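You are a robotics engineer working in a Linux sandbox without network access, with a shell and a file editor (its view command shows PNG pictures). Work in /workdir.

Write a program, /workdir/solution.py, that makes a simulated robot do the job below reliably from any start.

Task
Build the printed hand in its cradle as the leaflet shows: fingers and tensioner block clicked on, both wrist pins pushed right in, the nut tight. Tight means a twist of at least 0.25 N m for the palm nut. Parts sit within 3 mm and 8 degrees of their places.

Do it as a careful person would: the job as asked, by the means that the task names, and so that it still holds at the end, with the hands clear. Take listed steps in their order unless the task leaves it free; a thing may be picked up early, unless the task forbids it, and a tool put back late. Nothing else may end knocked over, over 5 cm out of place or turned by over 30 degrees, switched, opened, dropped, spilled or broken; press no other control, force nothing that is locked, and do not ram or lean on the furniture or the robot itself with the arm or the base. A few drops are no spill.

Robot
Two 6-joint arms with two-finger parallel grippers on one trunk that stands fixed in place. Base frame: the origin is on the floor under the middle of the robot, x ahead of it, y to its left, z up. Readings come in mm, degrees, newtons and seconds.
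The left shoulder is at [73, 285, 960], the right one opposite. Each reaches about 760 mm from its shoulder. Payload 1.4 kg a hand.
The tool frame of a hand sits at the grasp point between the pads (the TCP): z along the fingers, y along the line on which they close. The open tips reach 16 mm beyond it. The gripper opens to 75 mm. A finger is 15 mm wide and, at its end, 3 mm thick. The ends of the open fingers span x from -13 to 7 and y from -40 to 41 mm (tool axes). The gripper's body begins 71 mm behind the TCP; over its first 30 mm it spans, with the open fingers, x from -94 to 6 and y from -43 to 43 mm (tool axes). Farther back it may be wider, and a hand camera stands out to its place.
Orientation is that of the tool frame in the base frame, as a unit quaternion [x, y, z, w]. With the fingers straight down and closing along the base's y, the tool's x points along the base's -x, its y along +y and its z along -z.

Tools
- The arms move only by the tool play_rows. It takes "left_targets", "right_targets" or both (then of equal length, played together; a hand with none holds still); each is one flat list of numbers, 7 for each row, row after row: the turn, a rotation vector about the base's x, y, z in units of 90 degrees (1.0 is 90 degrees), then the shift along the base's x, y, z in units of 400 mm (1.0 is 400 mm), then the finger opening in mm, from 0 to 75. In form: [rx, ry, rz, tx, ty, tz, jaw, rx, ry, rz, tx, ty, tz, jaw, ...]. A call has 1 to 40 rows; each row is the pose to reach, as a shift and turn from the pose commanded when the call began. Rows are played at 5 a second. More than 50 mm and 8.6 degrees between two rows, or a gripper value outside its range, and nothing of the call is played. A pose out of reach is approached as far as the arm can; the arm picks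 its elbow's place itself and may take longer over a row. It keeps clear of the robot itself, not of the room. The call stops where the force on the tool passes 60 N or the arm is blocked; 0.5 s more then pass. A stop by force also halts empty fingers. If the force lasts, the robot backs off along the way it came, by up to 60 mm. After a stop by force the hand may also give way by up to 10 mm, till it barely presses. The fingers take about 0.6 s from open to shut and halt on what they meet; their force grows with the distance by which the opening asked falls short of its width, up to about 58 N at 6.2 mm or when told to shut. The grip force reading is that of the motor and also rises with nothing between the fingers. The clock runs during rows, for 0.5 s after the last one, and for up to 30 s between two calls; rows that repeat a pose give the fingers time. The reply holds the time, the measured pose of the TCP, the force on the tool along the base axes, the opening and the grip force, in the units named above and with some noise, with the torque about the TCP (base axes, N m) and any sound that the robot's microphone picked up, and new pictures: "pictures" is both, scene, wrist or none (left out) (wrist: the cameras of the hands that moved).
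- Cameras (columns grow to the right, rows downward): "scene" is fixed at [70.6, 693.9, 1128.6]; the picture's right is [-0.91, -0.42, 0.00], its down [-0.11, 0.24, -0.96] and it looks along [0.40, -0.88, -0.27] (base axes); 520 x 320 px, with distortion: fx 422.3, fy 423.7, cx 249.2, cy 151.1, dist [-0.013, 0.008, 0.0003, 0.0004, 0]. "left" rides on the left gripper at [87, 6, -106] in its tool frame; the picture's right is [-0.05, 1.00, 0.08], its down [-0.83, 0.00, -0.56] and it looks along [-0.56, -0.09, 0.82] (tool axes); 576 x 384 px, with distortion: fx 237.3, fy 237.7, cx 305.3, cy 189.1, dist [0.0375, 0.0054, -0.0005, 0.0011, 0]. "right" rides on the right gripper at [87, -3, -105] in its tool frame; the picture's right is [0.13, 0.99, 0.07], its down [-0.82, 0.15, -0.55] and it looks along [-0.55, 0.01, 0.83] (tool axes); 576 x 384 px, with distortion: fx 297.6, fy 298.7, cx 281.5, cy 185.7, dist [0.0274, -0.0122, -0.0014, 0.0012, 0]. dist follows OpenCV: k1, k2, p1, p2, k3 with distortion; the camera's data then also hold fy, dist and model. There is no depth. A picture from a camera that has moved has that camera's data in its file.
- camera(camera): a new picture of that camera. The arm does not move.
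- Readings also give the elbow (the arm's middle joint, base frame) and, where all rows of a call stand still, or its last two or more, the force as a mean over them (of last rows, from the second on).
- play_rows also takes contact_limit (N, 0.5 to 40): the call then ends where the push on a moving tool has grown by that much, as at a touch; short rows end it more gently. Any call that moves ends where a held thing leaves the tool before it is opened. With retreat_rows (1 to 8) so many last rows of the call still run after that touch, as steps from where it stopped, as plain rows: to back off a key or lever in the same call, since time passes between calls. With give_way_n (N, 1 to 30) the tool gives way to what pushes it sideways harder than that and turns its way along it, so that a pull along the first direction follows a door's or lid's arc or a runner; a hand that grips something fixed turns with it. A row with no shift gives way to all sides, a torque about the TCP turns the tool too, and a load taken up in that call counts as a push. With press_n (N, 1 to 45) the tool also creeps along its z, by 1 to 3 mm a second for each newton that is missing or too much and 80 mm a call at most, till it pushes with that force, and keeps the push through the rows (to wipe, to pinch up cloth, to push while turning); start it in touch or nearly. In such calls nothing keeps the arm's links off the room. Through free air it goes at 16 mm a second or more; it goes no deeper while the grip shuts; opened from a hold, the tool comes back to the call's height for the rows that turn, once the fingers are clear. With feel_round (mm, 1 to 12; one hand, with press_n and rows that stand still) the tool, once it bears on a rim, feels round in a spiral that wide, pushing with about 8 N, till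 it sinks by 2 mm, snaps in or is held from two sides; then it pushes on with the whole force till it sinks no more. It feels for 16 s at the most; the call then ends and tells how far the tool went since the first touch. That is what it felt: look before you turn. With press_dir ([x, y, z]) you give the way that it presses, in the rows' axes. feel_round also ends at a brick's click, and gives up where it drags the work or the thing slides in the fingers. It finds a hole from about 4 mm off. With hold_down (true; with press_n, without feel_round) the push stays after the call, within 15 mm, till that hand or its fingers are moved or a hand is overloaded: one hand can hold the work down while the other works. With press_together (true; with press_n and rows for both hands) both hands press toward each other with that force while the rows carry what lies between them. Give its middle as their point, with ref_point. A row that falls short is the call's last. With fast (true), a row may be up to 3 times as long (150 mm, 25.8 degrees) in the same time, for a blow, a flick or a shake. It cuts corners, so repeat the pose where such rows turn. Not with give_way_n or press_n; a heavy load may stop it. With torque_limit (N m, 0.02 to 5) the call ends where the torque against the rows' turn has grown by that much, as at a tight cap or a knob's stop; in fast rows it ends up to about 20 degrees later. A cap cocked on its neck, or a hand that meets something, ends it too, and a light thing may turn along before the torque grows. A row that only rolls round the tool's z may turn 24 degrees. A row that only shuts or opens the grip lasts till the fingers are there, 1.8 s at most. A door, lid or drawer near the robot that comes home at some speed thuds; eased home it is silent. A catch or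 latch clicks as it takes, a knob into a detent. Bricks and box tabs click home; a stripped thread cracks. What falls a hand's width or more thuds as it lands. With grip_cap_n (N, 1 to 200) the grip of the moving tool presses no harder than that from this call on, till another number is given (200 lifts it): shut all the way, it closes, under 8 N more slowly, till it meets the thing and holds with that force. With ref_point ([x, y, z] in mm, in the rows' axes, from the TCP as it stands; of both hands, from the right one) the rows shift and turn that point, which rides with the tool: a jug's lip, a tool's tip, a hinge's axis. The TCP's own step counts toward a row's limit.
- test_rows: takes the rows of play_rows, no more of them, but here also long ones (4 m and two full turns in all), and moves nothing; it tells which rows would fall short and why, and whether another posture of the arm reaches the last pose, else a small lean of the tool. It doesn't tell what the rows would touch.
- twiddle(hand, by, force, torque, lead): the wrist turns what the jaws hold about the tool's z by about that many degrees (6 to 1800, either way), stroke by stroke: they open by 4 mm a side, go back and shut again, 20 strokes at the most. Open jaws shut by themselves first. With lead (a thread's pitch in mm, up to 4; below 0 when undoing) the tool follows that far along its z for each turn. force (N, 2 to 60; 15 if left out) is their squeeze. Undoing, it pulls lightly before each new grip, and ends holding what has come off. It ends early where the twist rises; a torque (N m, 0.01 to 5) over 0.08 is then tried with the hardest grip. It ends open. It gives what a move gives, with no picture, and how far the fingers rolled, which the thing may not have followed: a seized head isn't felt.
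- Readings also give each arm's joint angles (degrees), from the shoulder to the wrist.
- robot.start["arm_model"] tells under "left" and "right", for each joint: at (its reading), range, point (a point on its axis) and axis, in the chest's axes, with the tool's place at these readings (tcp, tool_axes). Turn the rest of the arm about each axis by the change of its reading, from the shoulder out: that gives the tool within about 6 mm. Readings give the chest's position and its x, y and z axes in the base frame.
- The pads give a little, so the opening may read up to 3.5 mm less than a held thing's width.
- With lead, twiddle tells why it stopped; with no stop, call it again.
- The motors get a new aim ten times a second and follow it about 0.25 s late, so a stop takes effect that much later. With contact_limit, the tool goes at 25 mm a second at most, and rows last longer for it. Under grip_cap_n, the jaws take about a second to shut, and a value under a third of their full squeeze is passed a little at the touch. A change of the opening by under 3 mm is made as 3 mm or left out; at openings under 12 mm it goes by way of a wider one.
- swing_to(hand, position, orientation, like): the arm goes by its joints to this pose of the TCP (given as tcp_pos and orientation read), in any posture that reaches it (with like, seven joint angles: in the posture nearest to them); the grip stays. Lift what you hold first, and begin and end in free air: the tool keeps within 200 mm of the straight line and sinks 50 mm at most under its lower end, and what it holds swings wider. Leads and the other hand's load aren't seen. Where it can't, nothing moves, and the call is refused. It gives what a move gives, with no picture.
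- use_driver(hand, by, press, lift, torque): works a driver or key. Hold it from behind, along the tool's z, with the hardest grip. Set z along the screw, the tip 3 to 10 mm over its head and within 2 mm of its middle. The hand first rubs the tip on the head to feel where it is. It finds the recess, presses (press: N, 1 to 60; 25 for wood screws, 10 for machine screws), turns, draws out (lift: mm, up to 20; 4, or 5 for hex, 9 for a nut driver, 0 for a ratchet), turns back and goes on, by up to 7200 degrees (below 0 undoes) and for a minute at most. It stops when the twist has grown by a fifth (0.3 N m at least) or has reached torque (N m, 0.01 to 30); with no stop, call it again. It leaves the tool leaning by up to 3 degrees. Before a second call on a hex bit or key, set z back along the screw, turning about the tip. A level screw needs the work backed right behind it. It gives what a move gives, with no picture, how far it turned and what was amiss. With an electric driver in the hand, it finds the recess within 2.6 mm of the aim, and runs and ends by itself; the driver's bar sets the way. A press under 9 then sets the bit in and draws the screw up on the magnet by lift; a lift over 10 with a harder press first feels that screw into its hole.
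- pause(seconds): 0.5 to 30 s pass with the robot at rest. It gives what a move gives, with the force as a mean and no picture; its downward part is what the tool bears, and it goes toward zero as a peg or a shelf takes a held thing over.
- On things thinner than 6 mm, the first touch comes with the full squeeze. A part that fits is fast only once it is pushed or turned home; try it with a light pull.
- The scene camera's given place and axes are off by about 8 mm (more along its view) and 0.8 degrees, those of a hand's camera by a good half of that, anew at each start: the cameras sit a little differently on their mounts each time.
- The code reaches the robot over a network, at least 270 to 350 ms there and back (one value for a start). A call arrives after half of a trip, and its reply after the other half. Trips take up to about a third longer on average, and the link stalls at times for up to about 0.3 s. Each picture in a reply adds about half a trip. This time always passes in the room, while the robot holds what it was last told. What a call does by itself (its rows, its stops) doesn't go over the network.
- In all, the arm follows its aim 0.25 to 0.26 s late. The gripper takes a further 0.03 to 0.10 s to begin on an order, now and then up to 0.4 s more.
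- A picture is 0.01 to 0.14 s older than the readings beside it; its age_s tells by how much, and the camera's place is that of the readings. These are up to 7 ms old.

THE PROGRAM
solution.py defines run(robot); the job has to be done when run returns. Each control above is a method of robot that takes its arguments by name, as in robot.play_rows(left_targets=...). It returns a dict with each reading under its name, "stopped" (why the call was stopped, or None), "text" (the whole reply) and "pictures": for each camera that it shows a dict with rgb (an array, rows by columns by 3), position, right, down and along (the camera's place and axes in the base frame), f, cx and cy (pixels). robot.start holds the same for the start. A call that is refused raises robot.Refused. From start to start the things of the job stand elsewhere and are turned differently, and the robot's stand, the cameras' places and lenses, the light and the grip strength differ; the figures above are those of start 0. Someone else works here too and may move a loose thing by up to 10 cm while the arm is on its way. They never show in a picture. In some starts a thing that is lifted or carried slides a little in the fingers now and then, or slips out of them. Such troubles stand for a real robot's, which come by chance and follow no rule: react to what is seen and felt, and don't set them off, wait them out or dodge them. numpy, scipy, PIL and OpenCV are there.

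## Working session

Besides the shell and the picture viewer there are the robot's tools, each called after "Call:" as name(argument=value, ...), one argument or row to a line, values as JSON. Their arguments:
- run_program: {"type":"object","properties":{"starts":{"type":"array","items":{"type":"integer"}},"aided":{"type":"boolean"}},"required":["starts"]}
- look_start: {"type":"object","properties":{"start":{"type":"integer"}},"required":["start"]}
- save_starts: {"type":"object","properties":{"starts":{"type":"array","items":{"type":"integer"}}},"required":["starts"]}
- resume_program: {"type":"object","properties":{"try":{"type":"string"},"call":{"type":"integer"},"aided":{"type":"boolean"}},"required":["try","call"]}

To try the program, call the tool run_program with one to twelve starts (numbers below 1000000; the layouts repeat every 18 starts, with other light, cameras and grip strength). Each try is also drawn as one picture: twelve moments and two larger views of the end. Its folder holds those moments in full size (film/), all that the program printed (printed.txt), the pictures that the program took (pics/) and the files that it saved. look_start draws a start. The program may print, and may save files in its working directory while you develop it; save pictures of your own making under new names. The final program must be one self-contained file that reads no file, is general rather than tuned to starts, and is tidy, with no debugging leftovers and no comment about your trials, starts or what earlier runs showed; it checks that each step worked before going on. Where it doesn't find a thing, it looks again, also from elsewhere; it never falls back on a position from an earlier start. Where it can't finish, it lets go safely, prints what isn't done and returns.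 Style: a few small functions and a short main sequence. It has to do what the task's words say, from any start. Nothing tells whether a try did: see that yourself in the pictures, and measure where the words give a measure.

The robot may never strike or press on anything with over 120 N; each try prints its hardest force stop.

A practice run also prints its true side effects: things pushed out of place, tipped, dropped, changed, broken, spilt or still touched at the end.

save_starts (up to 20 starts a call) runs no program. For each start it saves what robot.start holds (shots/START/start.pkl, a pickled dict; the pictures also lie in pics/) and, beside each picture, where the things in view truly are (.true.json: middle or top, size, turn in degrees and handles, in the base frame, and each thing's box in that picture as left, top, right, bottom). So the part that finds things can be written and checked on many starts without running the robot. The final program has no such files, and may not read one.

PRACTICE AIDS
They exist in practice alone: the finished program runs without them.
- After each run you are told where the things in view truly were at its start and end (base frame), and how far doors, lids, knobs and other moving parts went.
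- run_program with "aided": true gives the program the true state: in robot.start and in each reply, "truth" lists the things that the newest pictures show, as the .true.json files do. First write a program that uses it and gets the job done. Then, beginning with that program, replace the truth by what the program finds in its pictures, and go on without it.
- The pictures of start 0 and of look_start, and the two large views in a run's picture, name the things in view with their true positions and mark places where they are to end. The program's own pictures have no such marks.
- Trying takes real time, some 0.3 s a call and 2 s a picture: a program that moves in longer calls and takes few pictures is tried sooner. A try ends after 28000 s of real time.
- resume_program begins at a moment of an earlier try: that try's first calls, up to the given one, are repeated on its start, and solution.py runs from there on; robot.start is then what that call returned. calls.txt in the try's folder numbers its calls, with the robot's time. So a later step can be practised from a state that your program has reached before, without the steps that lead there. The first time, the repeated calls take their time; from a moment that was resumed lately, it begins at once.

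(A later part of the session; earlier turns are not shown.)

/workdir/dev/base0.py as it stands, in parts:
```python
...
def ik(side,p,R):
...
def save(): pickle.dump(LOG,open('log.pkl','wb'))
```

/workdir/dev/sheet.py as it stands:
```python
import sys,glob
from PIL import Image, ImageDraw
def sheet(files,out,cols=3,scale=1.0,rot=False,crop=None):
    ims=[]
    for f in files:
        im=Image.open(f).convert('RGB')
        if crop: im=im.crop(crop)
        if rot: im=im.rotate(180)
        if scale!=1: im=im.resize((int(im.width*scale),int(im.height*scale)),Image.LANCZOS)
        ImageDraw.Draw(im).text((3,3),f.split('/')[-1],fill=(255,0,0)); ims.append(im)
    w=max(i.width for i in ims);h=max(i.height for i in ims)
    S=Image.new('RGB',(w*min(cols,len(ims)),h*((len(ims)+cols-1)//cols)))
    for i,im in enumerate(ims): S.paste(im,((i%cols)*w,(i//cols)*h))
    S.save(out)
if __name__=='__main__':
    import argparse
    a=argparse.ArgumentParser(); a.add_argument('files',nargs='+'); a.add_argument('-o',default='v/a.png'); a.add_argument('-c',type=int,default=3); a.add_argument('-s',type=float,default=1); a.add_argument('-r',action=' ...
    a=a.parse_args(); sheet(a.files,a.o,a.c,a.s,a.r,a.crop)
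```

```bash
cd /workdir; head -c 700 runs/004_start0/printed.txt; grep -h "^    \|refused" runs/004_start*/printed.txt | sort | uniq -c | sort -rn | head -5; mkdir -p data; python3 - <<'E'
import pickle,collections
from PIL import Image
for s in (0,7):
    L=pickle.load(open(f'runs/004_start{s}/log.pkl','rb')); c=collections.Counter()
    for r in L:
        p=list(r['pictures'].values())[0]; n=f"data/s{s}_{r['tag']}{c[r['tag']]:02d}"; c[r['tag']]+=1
        Image.fromarray(p['rgb']).save(n+'.png'); pickle.dump(r,open(n+'.pkl','wb'))
    print(c); print([t for t in L[-1]['truth'] if t['name'] in('palm nut','tensioner block') or 'cradle' in t['name']], set(t['name'] for r in L for t in r['truth']))
E
python3 dev/sheet.py -r data/s7_palm*.png
```

```text
{'stopped': None, 'text': 'right hand would fall short: row 2 (row 2: joint 4 at its end (1 is at the shoulder); short by 385.0 mm and 0.0 degrees; no clear posture reaches the last pose from here)', 'right hand would fall short': 'row 2 (row 2: joint 4 at its end (1 is at the shoulder); short by 385.0 mm and 0.0 degrees; no clear posture reaches the last pose from here)', 'truth': [{'name': 'printed palm', 'centre': [301.0, -71.0, 761.0], 'size': [118.0, 116.0, 38.0], 'yaw': -76.0, 'tilt': 0, 'foot_top_z': [743.0, 780.0]}, {'name': 'tendon bar', 'centre': [381.0, -658.0, 750.0], 'size': [48.0, 14.0, 15.0], 'yaw': -165.0, 'tilt': 0, 'foot_top_z': [743.0, 757.0]}, {'name': 'palm cover', 'cent      1     right hand out of reach, approached as far as the arm can: row 1 (row 1: the arm would meet the robot's body; short by 25.0 mm and 0.0 degrees)
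Counter({'ylink': 11, 'cradle': 10, 'pin': 10, 'block': 10, 'ytip': 9, 'bar': 9})
[] {'thumb link', 'forearm cuff', 'palm cover', 'wrist pin', 'thumb tip', 'tendon bar', 'printed palm', 'finger tip', 'finger link'}
Counter({'palm': 10, 'rlink': 10, 'cradle': 9, 'cover': 6, 'ttip': 5})
[] {'thumb link', 'forearm cuff', 'palm cover', 'wrist pin', 'thumb tip', 'tendon bar', 'printed palm', 'finger tip', 'finger link'}
```

View /workdir/v/a.png

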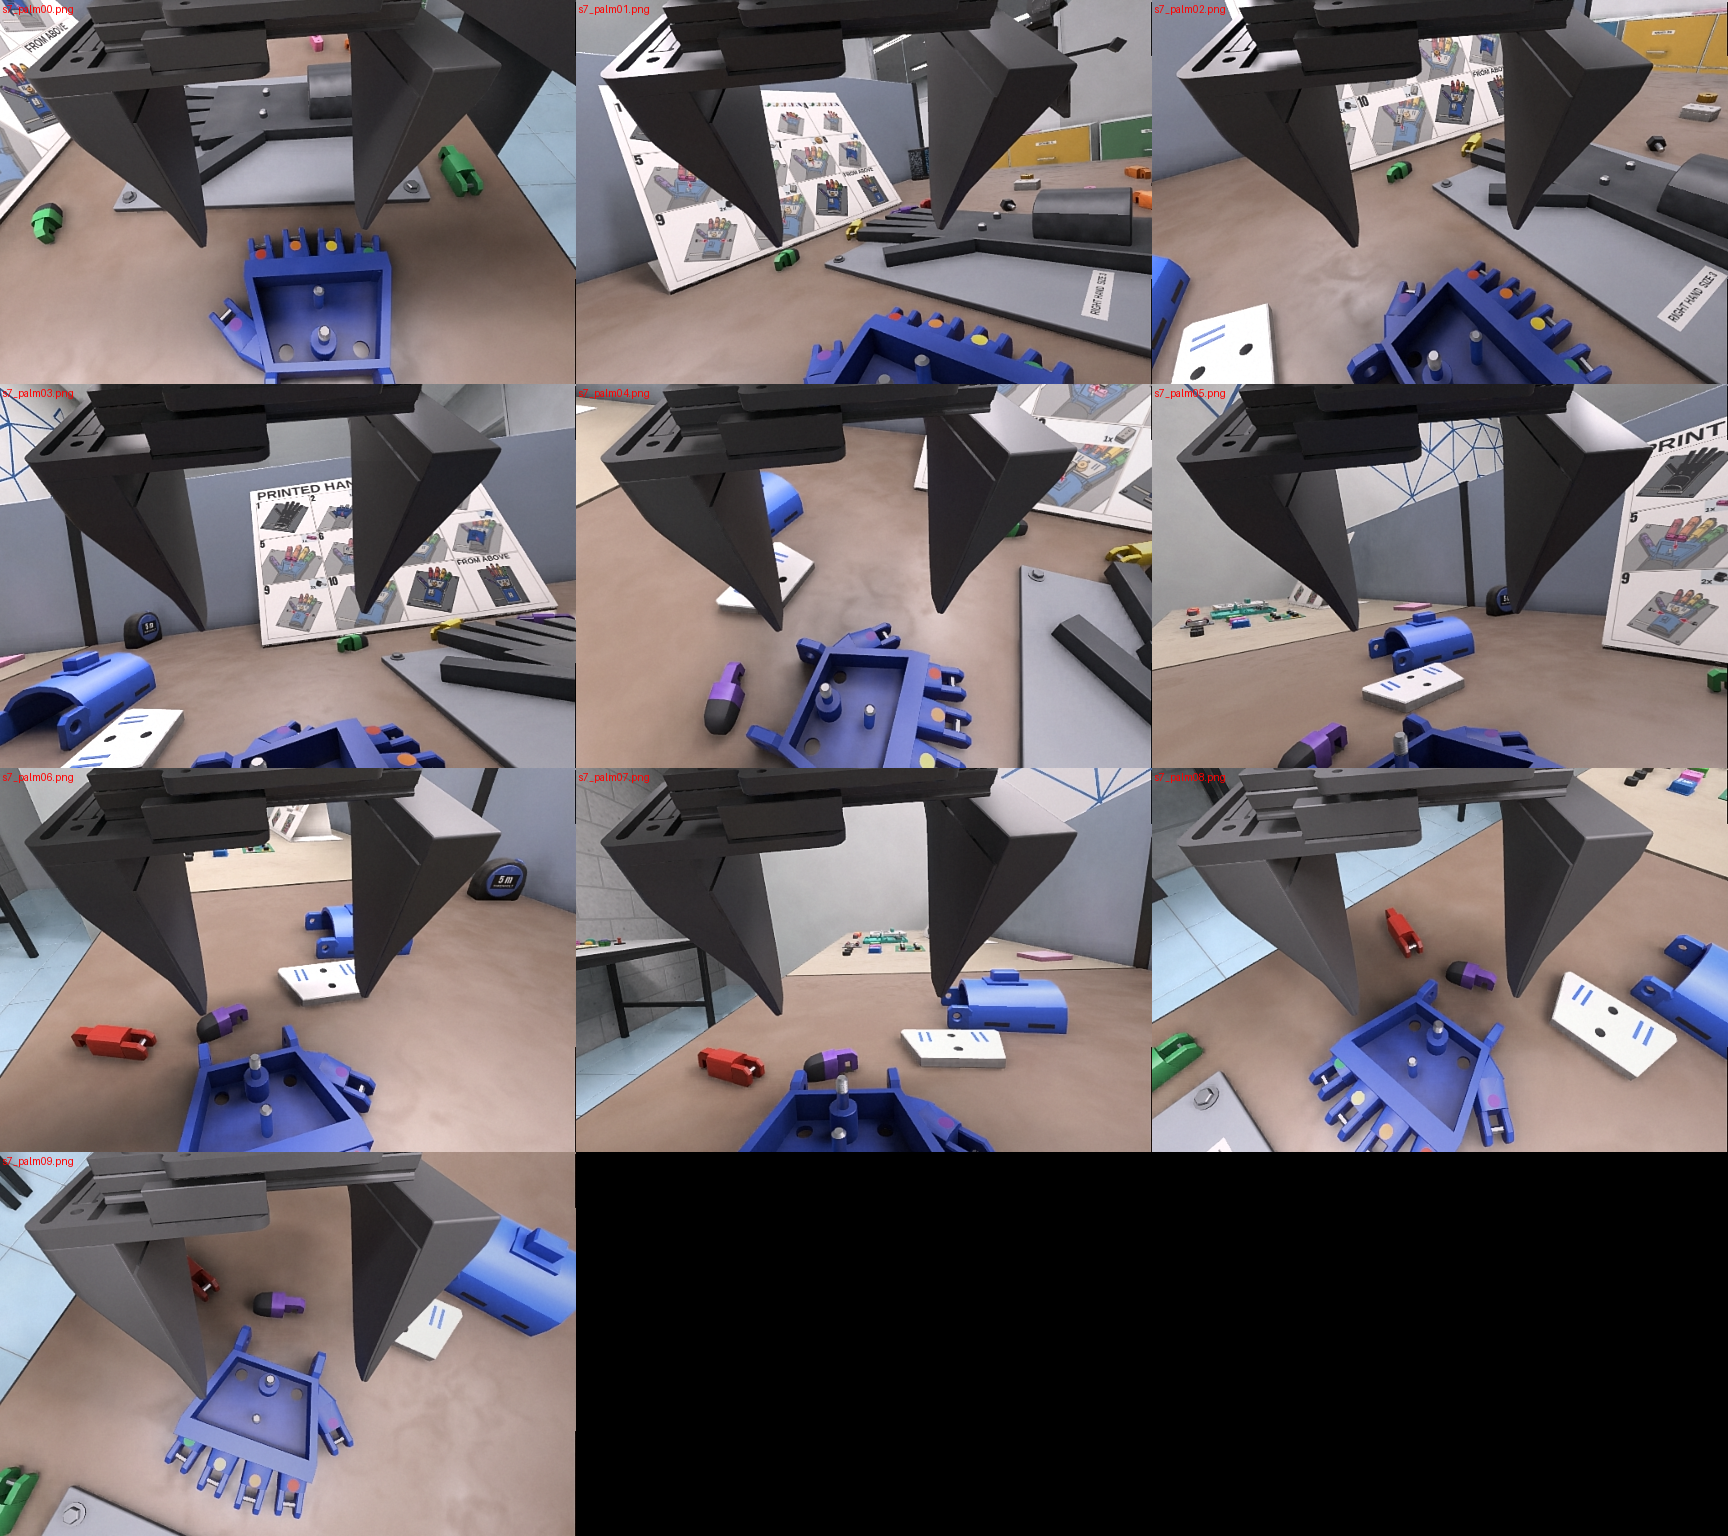

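```bash
cd /workdir; cat > dev/crops.py <<'E'
import pickle,glob,numpy as np,cv2,sys
from PIL import Image, ImageDraw
def proj(p,X):
    K=np.array([[p['f'],0,p['cx']],[0,p['fy'],p['cy']],[0,0,1]]); R=np.array([p['right'],p['down'],p['along']]).T
    return cv2.projectPoints((np.array([X],float)-p['position'])@R,np.zeros(3),np.zeros(3),K,np.array(p['dist'],float))[0][0,0]
def crops(items,out,w=130,h=110,z=3,cols=5):
    S=Image.new('RGB',(w*z*cols,h*z*((len(items)+cols-1)//cols)))
    for i,(f,X) in enumerate(items):
        r=pickle.load(open(f,'rb')); p=list(r['pictures'].values())[0]; u,v=proj(p,X); v=max(v,h/2)
        im=Image.fromarray(p['rgb']).crop((int(u-w/2),int(v-h/2),int(u-w/2)+w,int(v-h/2)+h)).rotate(180).resize((w*z,h*z),Image.LANCZOS)
        ImageDraw.Draw(im).text((3,3),f[5:-4],fill=(255,255,0)); S.paste(im,((i%cols)*w*z,(i//cols)*h*z))
    S.save(out)
E
cd /workdir; python3 - <<'E'
exec(open('dev/crops.py').read())
it=[(f,[311,553,754]) for f in sorted(glob.glob('data/s7_rlink*.pkl'))]+[(f,[282,-330,751]) for f in sorted(glob.glob('data/s0_ytip*.pkl'))]+[('data/s7_palm07.pkl',[391,548,754])]
crops(it,'v/a.png')
it=[(f,[435,-423,751]) for f in sorted(glob.glob('data/s0_pin*.pkl'))[::2]]+[(f,[381,-658,751]) for f in sorted(glob.glob('data/s0_bar*.pkl'))[::2]]+[(f,[432,-575,751]) for f in sorted(glob.glob('data/s0_block*.pkl'))[::2]]
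crops(it,'v/b.png')
E
```

```text
(no output)
```

View /workdir/v/a.png

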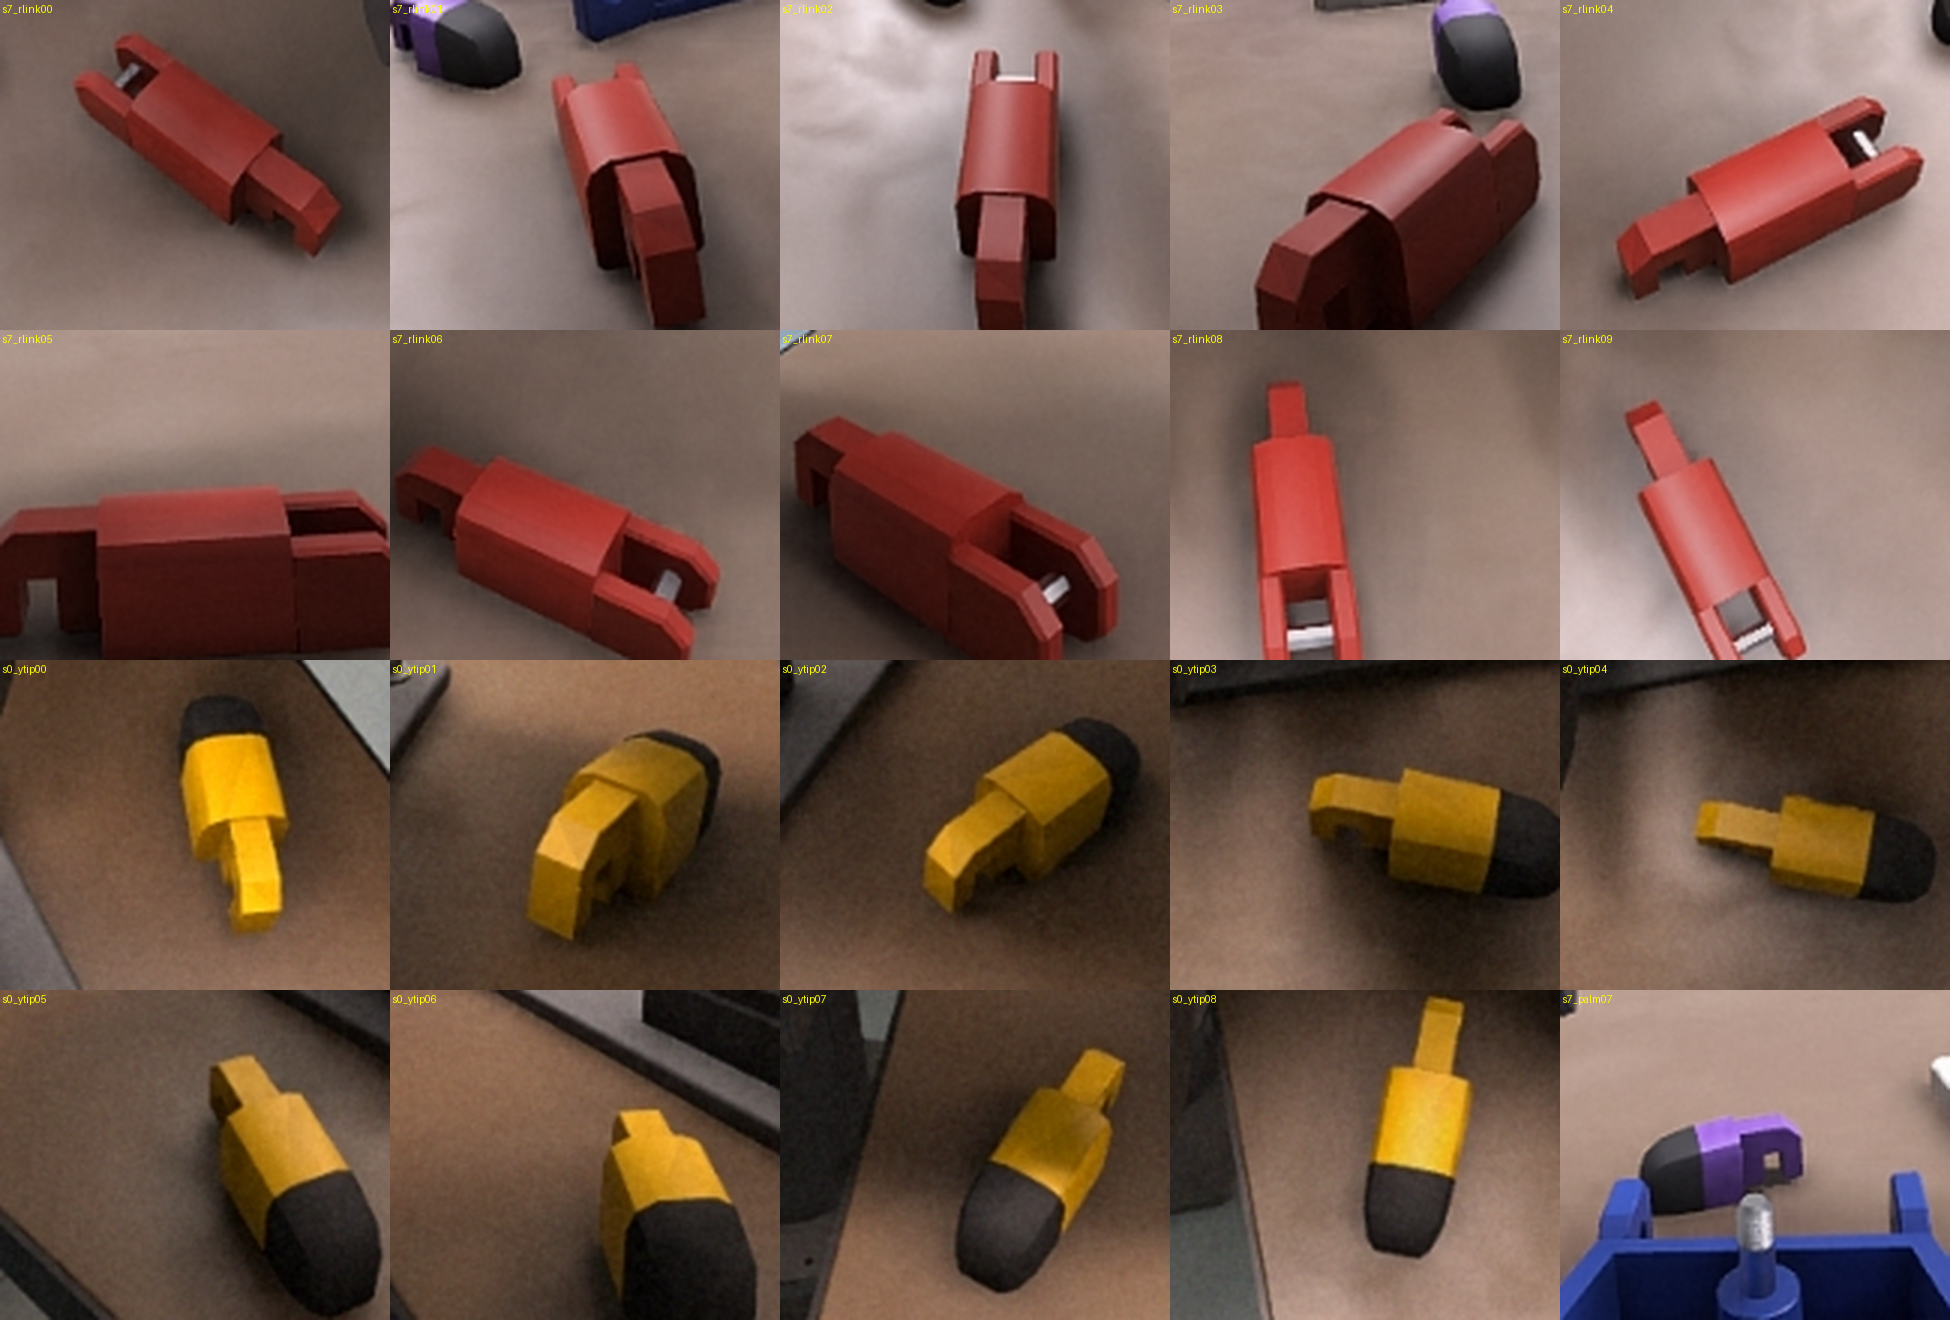

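View /workdir/v/b.png

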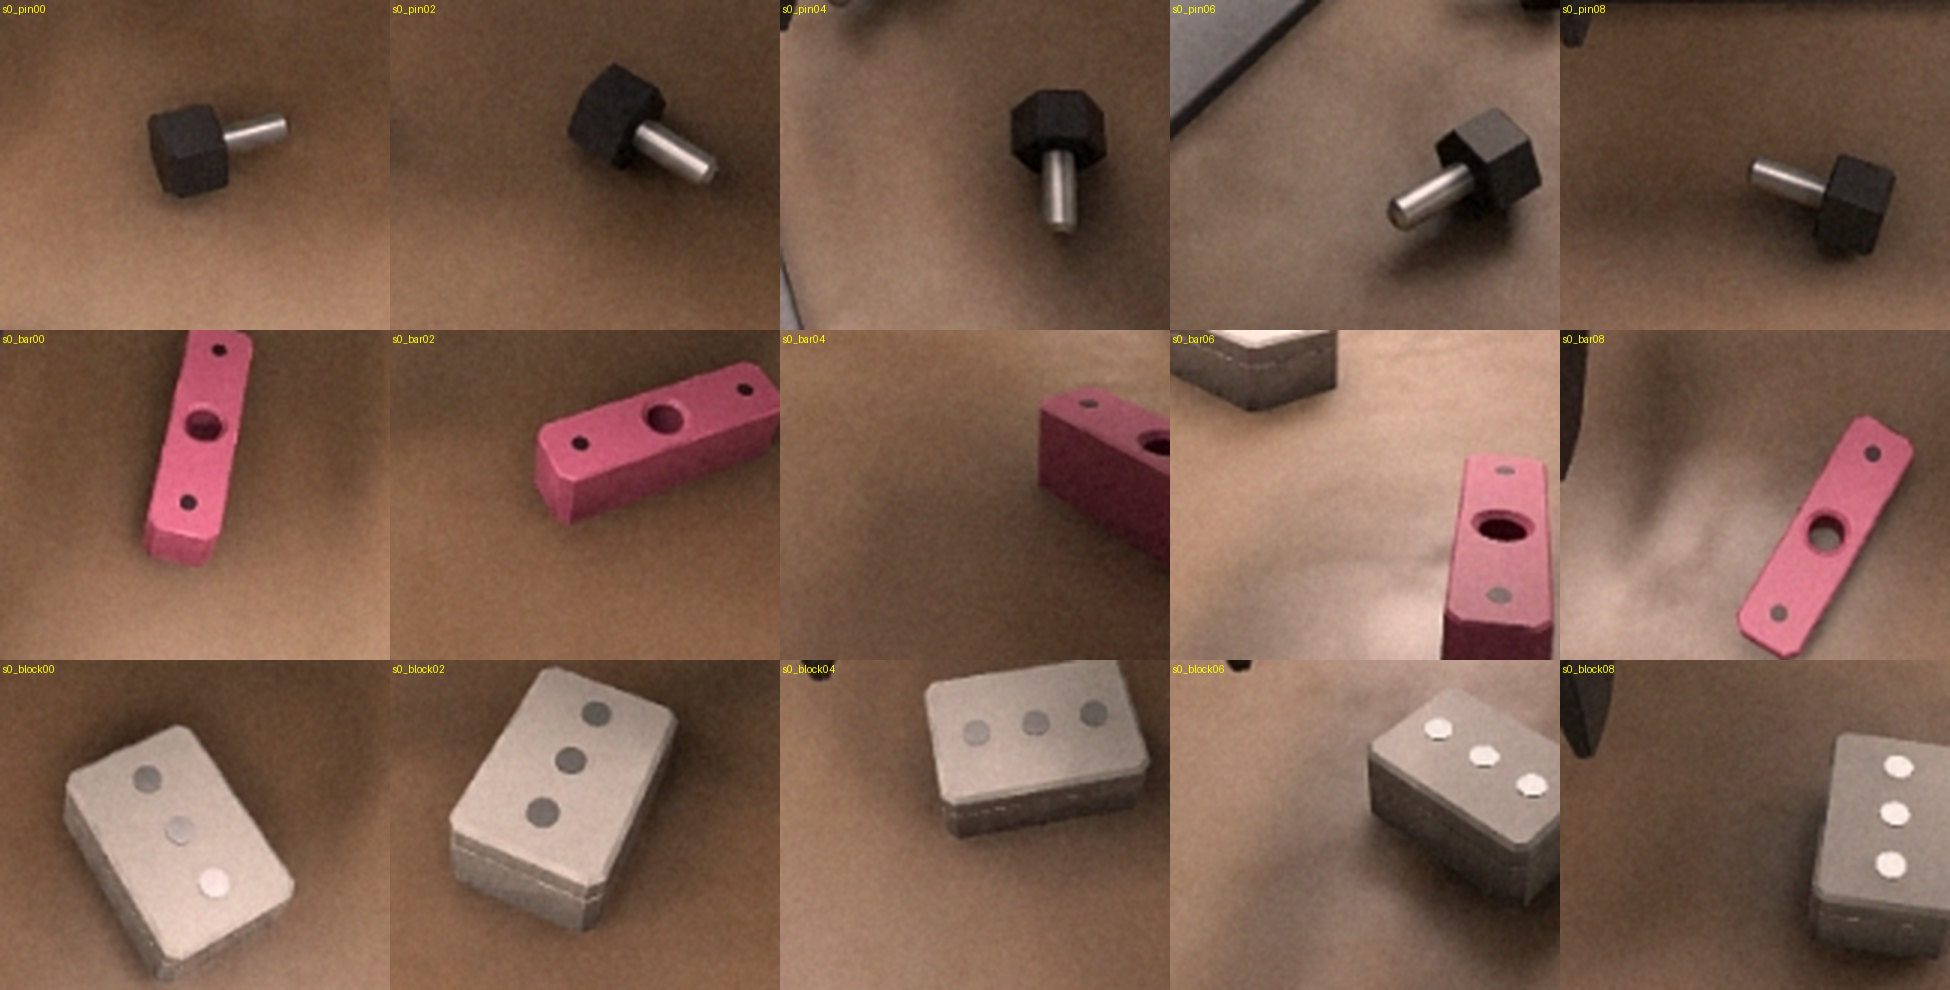

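```bash
cd /workdir
python3 dev/sheet.py -r -c 3 data/s7_cradle0{0,1,3,4,6,8}.png data/s0_cradle0{0,3,4,6,8,9}.png
```

```text
(no output)
```

View /workdir/v/a.png

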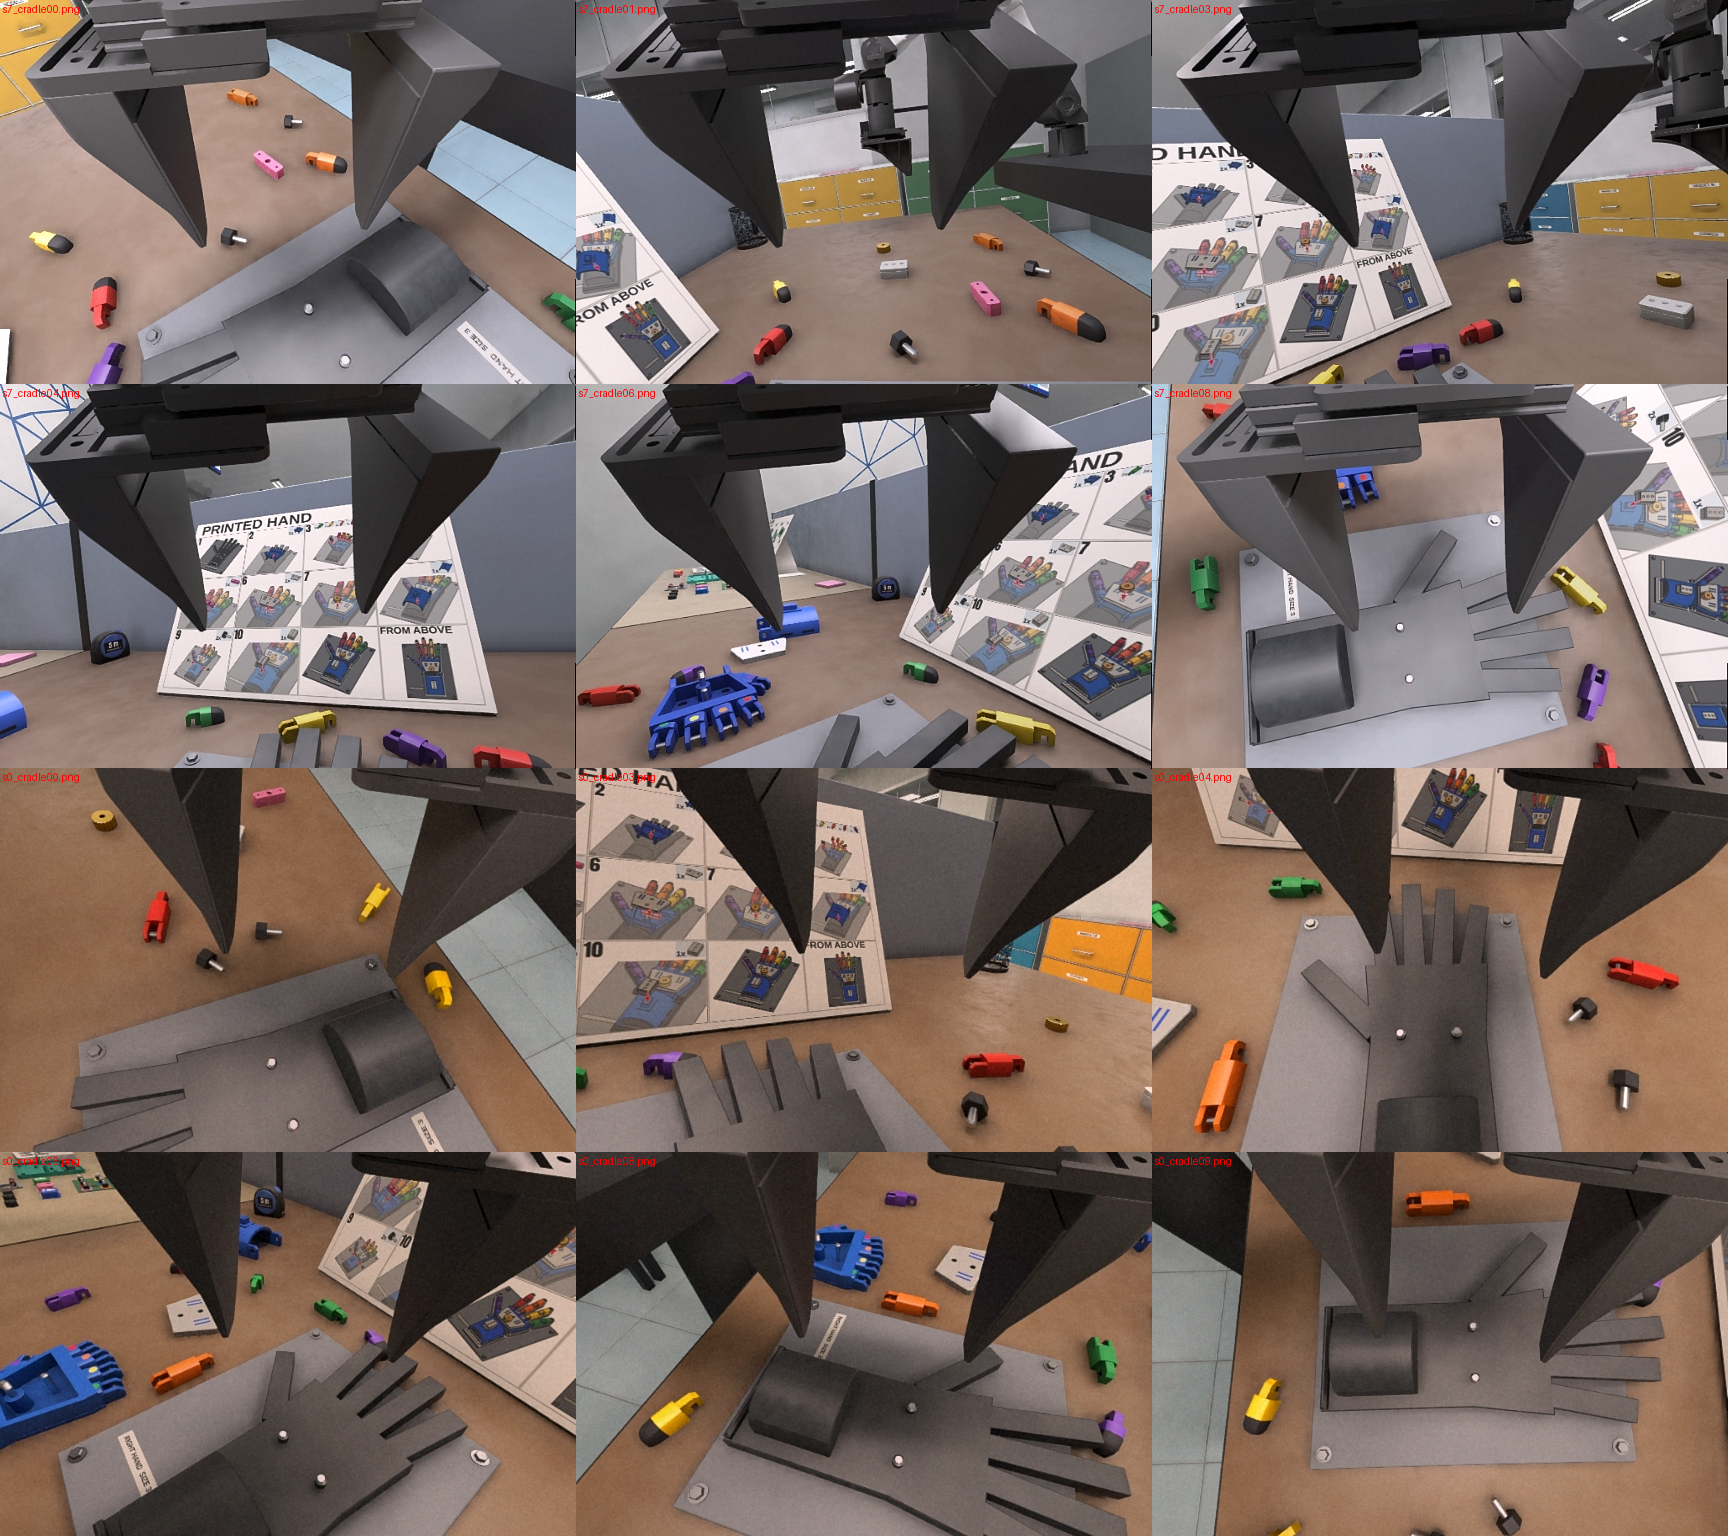

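```bash
cd /workdir; cat > dev/sfm.py <<'E'
import pickle,glob,numpy as np,cv2,sys
from scipy.spatial.transform import Rotation as Rot
from scipy.optimize import least_squares
import scipy.sparse as sp
np.set_printoptions(suppress=True,precision=2,linewidth=170)
exec(open('dev/base0.py').read())
def fk(side,q):
    sg=1 if side=='right' else -1
    P=np.array([[60,0,0],[80,0,0],[80,0,264],[20,0,509],[20,0,583],[20,0,583.]])+[0,-300*sg,960]
    A=np.array([[0,0,sg],[0,1,0],[0,1,0],[0,1,0],[sg,0,0],[0,1,0.]])
    T=np.eye(4); T[:3,:3]=np.array([[1,0,0],[0,0,-sg],[0,sg,0]]).T; T[:3,3]=P[5]+[44,166.3*sg,0]
    for j in range(5,-1,-1):
        R=cv2.Rodrigues(A[j]*np.radians(q[j]))[0]; M=np.eye(4); M[:3,:3]=R; M[:3,3]=P[j]-R@P[j]; T=M@T
    return T
def se3(x):
    T=np.eye(4); T[:3,:3]=cv2.Rodrigues(np.radians(np.array(x[:3],float)))[0]; T[:3,3]=x[3:6]; return T
def vec(T): return np.r_[Rot.from_matrix(T[:3,:3]).as_rotvec(degrees=True),T[:3,3]]
def campose(p):
    T=np.eye(4); T[:3,:3]=Rot.from_matrix(np.array([p['right'],p['down'],p['along']]).T).as_matrix(); T[:3,3]=p['position']; return T
def toolpose(r,h):
    T=np.eye(4); T[:3,:3]=Rot.from_quat(r[h+'_orientation']).as_matrix(); T[:3,3]=r[h+'_tcp_pos']; return T
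if __name__=='__main__':
  s=sys.argv[1]
  F=sorted(glob.glob(f'data/s{s}_*.pkl')); D=[pickle.load(open(f,'rb')) for f in F]; h=list(D[0]['pictures'])[0]; P=[d['pictures'][h] for d in D]
  p=P[0]; K=np.array([[p['f'],0,p['cx']],[0,p['fy'],p['cy']],[0,0,1]]); dist=np.array(p['dist'],float)
  G=np.array([cv2.cvtColor(p['rgb'],cv2.COLOR_RGB2GRAY) for p in P])
  sat=np.array([np.ptp(p['rgb'],axis=2) for p in P]).mean(0); mask=cv2.erode((cv2.GaussianBlur(sat,(0,0),2)>0.45*np.median(sat[:100])).astype(np.uint8),np.ones((13,13)))
  mask[300:]=0
  cv2.imwrite('v/m.png',mask*255)
  sift=cv2.SIFT_create(1500,contrastThreshold=0.015); kp=[];de=[]
  for g in G:
    k,d=sift.detectAndCompute(g,mask); kp.append(np.c_[cv2.undistortPoints(np.array([a.pt for a in k])[:,None]-0.25,K,dist)[:,0],np.ones(len(k))]); de.append(np.sqrt(d/d.sum(1,keepdims=True)))
  C0=np.array([campose(p) for p in P]); Tl=np.array([toolpose(d['prev'],h) for d in D]); 
  X=np.linalg.inv(Tl)@C0; xm=np.median([vec(x) for x in X],0); print('mount',xm,np.std([vec(x) for x in X],0)); X=se3(xm); Tl=C0@np.linalg.inv(X)
  Q=np.array([ik(h,T[:3,3],Rot.from_matrix(T[:3,:3])) for T in Tl])
  def epi(C,I,J,A,B):
    a=np.einsum('nij,nj->ni',C[I,:3,:3],A);b=np.einsum('nij,nj->ni',C[J,:3,:3],B);t=C[J,:3,3]-C[I,:3,3]
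    n1=np.cross(t,a);n2=np.cross(t,b); return (n1*b).sum(1)/np.sqrt((n1**2).sum(1)+(n2**2).sum(1))*K[0,0]
  I=[];J=[];A=[];B=[]
  for i in range(len(P)):
    for j in range(i):
      S=de[i]@de[j].T; o=np.argpartition(-S,1,axis=1)[:,:2]; d=np.sqrt(np.maximum(0,2-2*np.take_along_axis(S,o,1))); g=(d[:,0]<0.8*d[:,1])&(S.argmax(0)[o[:,0]]==np.arange(len(S)))
      a=kp[i][g];b=kp[j][o[g,0]]
      if len(a)<6: continue
      g=abs(epi(C0,[i]*len(a),[j]*len(a),a,b))<25
      if g.sum()>=8: I+=[i]*g.sum();J+=[j]*g.sum();A+=list(a[g]);B+=list(b[g])
  I,J,A,B=map(np.array,(I,J,A,B)); print(len(I))
  def model(x): return np.array([fk(h,q+x[:6])@X@se3(x[6:12]) for q in Q])
  x=np.zeros(12)
  for sc in (8,3,1):
    r=least_squares(lambda x:np.r_[epi(model(x),I,J,A,B),x/np.r_[[3]*6,[.5]*3,[4]*3]*.5],x,loss='cauchy',f_scale=sc);x=r.x; print(x,np.percentile(abs(r.fun),[25,50,75]))
  C1=model(x); g=abs(epi(C1,I,J,A,B))<5; I,J,A,B=I[g],J[g],A[g],B[g]; n=len(P)
  S=sp.lil_matrix((len(I)+6*n,6*n))
  for k in range(6): S[np.arange(len(I)),I*6+k]=1;S[np.arange(len(I)),J*6+k]=1
  S[len(I)+np.arange(6*n),np.arange(6*n)]=1
  free=lambda y:np.array([c@se3(v) for c,v in zip(C1,y.reshape(-1,6))])
  r=least_squares(lambda y:np.r_[epi(free(y),I,J,A,B),(y.reshape(-1,6)/[.5,.5,.5,2,2,2]).ravel()*.3],np.zeros(6*n),loss='cauchy',f_scale=.5,jac_sparsity=S,max_nfev=60)
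  print(np.percentile(abs(r.fun[:len(I)]),[25,50,75])); cnt=np.bincount(np.r_[I,J],minlength=n); print(r.x.reshape(-1,6)[cnt>80].std(0),(cnt>80).sum())
  pickle.dump({f[5:-4]:(c,k) for f,c,k in zip(F,free(r.x),cnt)},open(f'data/poses{s}.p','wb'))
  for i in range(0,n,6): 
    T=free(r.x)[i]@np.linalg.inv(X@se3(x[6:])); print(F[i],cnt[i],Q[i].round(),T[:3,3]-Tl[i,:3,3],vec(T@np.linalg.inv(Tl[i]))[:3],vec(np.linalg.inv(Tl[i])@T)[:3])
E
python3 dev/sfm.py 0; python3 dev/sfm.py 7
```

```text
mount [ -24.55  -26.94   78.81   87.45   -3.64 -105.01] [0.09 0.07 0.05 0.19 0.18 0.17]
5619
[ 0.01  0.64  0.47  2.64 -2.54  3.53 -0.41  0.28  0.1   5.41  0.11  4.8 ] [0.51 1.1  3.03]
[ 0.02  0.3   0.85  2.74 -2.66  3.82 -0.11  0.13 -0.06  6.74  1.74  5.46] [0.34 0.76 2.78]
[ 0.02  0.18  0.97  2.79 -2.68  3.82  0.01  0.06 -0.06  7.21  2.3   5.56] [0.3  0.72 2.81]
[0.11 0.27 0.69]
[0.07 0.09 0.08 0.02 0.03 0.04] 24
data/s0_bar00.pkl 25 [-53.  52.  69.  58.  90. 105.] [-3.18 16.17 -3.95] [ 4.84  0.34 -3.88] [4.62 1.47 3.89]
data/s0_bar06.pkl 295 [-57.  48.  80.  41.  51. -75.] [-4.62 21.74 -3.14] [ 7.16  0.94 -2.45] [-3.78 -1.7   6.4 ]
data/s0_block03.pkl 100 [-32.  32. 115.  -9. 110.  23.] [ -7.26  16.34 -13.97] [ 5.25  0.08 -1.25] [-0.71  4.68  2.6 ]
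data/s0_block09.pkl 23 [-24.  61.  62.  63. 114. -76.] [-14.06  14.25  -7.63] [ 2.96  1.25 -3.84] [-4.14 -1.56  2.34]
data/s0_cradle05.pkl 736 [ -3.   9. 124.   7.  70. -22.] [-18.39  11.89 -10.86] [ 4.52  5.13 -0.72] [-3.95  2.62  4.98]
data/s0_pin01.pkl 111 [ -8.  32. 108.  32. 129.  78.] [-13.69   9.85  -9.06] [ 3.23  1.15 -2.66] [2.55 3.21 1.41]
data/s0_pin07.pkl 481 [-29.  33. 107.  32.  51. -78.] [-15.04  17.25  -2.06] [ 5.66  4.22 -2.49] [-3.64 -1.8   6.29]
data/s0_ylink03.pkl 94 [-20.   3. 160. -23. 114.  27.] [-10.65  14.53 -11.96] [ 4.86  0.85 -1.12] [-0.62  4.46  2.3 ]
data/s0_ylink09.pkl 68 [ -21.   15.  132.   33.   90. -101.] [-17.93  14.87  -5.79] [ 3.83  2.92 -3.99] [-3.55 -3.19  4.04]
data/s0_ytip04.pkl 69 [ -8.  34. 112.  55.  90.  -0.] [-14.6   12.46   5.42] [ 1.35  3.72 -4.66] [-2.48  3.86  4.04]
mount [ -31.99  -31.81   92.41   77.66    9.46 -103.92] [0.07 0.05 0.06 0.19 0.17 0.15]
6467
[-0.04  0.19  0.27 -2.89 -1.1  -0.49 -0.41 -0.14  0.02 -3.35 -2.12  2.94] [0.23 0.5  1.21]
[-0.01  0.31  0.35 -3.08 -1.16 -0.52 -0.39 -0.16 -0.   -3.25 -2.13  3.21] [0.21 0.47 1.18]
[-0.03  0.32  0.45 -3.19 -1.17 -0.54 -0.39 -0.16 -0.02 -3.27 -2.09  3.31] [0.2  0.46 1.19]
[0.09 0.22 0.47]
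[0.09 0.11 0.07 0.03 0.03 0.04] 30
data/s7_cover00.pkl 27 [ -28.   61.   48.   72.   90. -105.] [10.88  2.01 -4.69] [ 0.01 -2.6  -0.66] [-2.54 -0.55  0.68]
data/s7_cradle00.pkl 78 [  19.   25.   92.   62.   90. -101.] [ 9.29 -6.68 -4.09] [-1.87 -1.9  -0.61] [-2.58 -0.69  0.6 ]
data/s7_cradle06.pkl 734 [ 18.  23.  97.  49. 128.  74.] [ 8.44 -5.78 -3.81] [-1.7  -1.63 -0.61] [ 2.13  0.65 -0.98]
data/s7_palm03.pkl 768 [-29.  17. 131.  -9.  69. -23.] [7.69 1.07 3.13] [ 0.83 -2.5  -1.12] [ 0.16 -2.49  1.39]
data/s7_palm09.pkl 63 [-42.  42.  90.  57.  67.  71.] [ 7.83  3.86 -3.41] [ 0.96 -2.84 -0.34] [2.57 0.29 1.54]
data/s7_rlink05.pkl 187 [-38.  15. 144. -19. 112.  24.] [7.31 2.57 2.29] [ 0.89 -2.13 -0.96] [ 1.88 -1.56 -0.52]
data/s7_ttip01.pkl 315 [-37.  36.  93.  42.  78. -54.] [10.04  3.48 -3.13] [ 0.61 -2.63 -0.82] [-1.17 -2.31  1.13]
```

```bash
cd /workdir
cat > dev/ortho.py <<'E'
exec(open('dev/sfm.py').read().split("if __name__")[0])
PO={}
for f in glob.glob('data/poses*.p'): PO.update(pickle.load(open(f,'rb')))
def ortho(name,T,xr,yr,z,res=4,grid=10):
    """plane z of frame T; picture right=+x, up=+y"""
    p=list(pickle.load(open(f'data/{name}.pkl','rb'))['pictures'].values())[0]; C=np.linalg.inv(PO[name][0])@T
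    K=np.array([[p['f'],0,p['cx']],[0,p['fy'],p['cy']],[0,0,1]])
    x,y=np.meshgrid(np.arange(xr[0],xr[1],1/res),np.arange(yr[1],yr[0],-1/res)); X=np.stack([x,y,x*0+z],-1).reshape(-1,3)@C[:3,:3].T+C[:3,3]
    u=cv2.projectPoints(X,np.zeros(3),np.zeros(3),K,np.array(p['dist'],float))[0].reshape(*x.shape,2).astype(np.float32)
    im=cv2.remap(p['rgb'][...,::-1].copy(),u,None,cv2.INTER_CUBIC); im=(255*(im/255.)**.7).astype(np.uint8); o=im.copy()
    for a in range(xr[0],xr[1]):
        if a%grid==0:
            k=int((a-xr[0])*res); cv2.line(o,(k,0),(k,9999),(0,255,255) if a%(5*grid) else (0,0,255),1)
    for a in range(yr[0],yr[1]):
        if a%grid==0:
            k=int((yr[1]-a)*res); cv2.line(o,(0,k),(9999,k),(0,255,255) if a%(5*grid) else (0,0,255),1)
    im=cv2.addWeighted(im,.75,o,.25,0)
    for a in range(xr[0],xr[1]):
        if a%(2*grid)==0: cv2.putText(im,str(a),(int((a-xr[0])*res)-8,12),0,.4,(0,255,0))
    for a in range(yr[0],yr[1]):
        if a%(2*grid)==0: cv2.putText(im,str(a),(2,int((yr[1]-a)*res)+4),0,.4,(0,255,0))
    return im
def tri(obs):
    """obs: (name,u,v) in the 180-rotated picture"""
    A=np.zeros((3,3));b=np.zeros(3)
    for n,u,v in obs:
        p=list(pickle.load(open(f'data/{n}.pkl','rb'))['pictures'].values())[0]; K=np.array([[p['f'],0,p['cx']],[0,p['fy'],p['cy']],[0,0,1]])
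        d=PO[n][0][:3,:3]@np.r_[cv2.undistortPoints(np.array([[[575-u%576,383-v%384]]],float),K,np.array(p['dist'],float))[0,0],1]; d/=np.linalg.norm(d); M=np.eye(3)-np.outer(d,d); A+=M;b+=M@PO[n][0][:3,3]
    return np.linalg.solve(A,b)
E
python3 - <<'E'
exec(open('dev/ortho.py').read())
c='s0_cradle0'
a=tri([(c+'0',293,1124),(c+'4',1400,1032),(c+'6',283,1434),(c+'8',911,1406),(c+'9',1472,1326)])
b=tri([(c+'0',271,1062),(c+'4',1456,1030),(c+'6',320,1479),(c+'8',898,1460),(c+'9',1475,1377)])
print(a,b)
e=tri([(c+'6',499,1463),(c+'9',1636,1461),(c+'0',79,1042),(c+'4',1515,914)]);f=tri([(c+'8',675,1505),(c+'9',1311,1469),(c+'0',379,954)]);print(e,f)
yaw=np.degrees(np.arctan2(*(e-f)[1::-1]));print(yaw)
T=se3([0,0,yaw,*((a+b)/2)[:2],0]); pickle.dump(T,open('data/T0.p','wb'))
print(vec(np.linalg.inv(T))[3:]+np.linalg.inv(T)[:3,:3]@tri([(c+'6',466,1428),(c+'9',1637,1420),(c+'0',73,1078),(c+'4',1487,906)]))
print(vec(np.linalg.inv(T))[3:]+np.linalg.inv(T)[:3,:3]@tri([(c+'6',411,1467),(c+'9',1555,1414),(c+'0',176,1054),(c+'4',1487,963)]))
cv2.imwrite('v/a.png',np.vstack([ortho(c+'9',T,(-170,190),(-90,140),e[2]+17,4),ortho(c+'8',T,(-170,190),(-90,140),e[2],4)]))
E
```

```text
[ 440.41 -236.35  767.93] [ 446.29 -279.58  766.45]
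[ 587.72 -333.84  741.91] [ 310.25 -369.18  742.86]
7.2578752335546675
[132.25 -60.89 755.79]
[ 64.88 -53.82 757.07]
```

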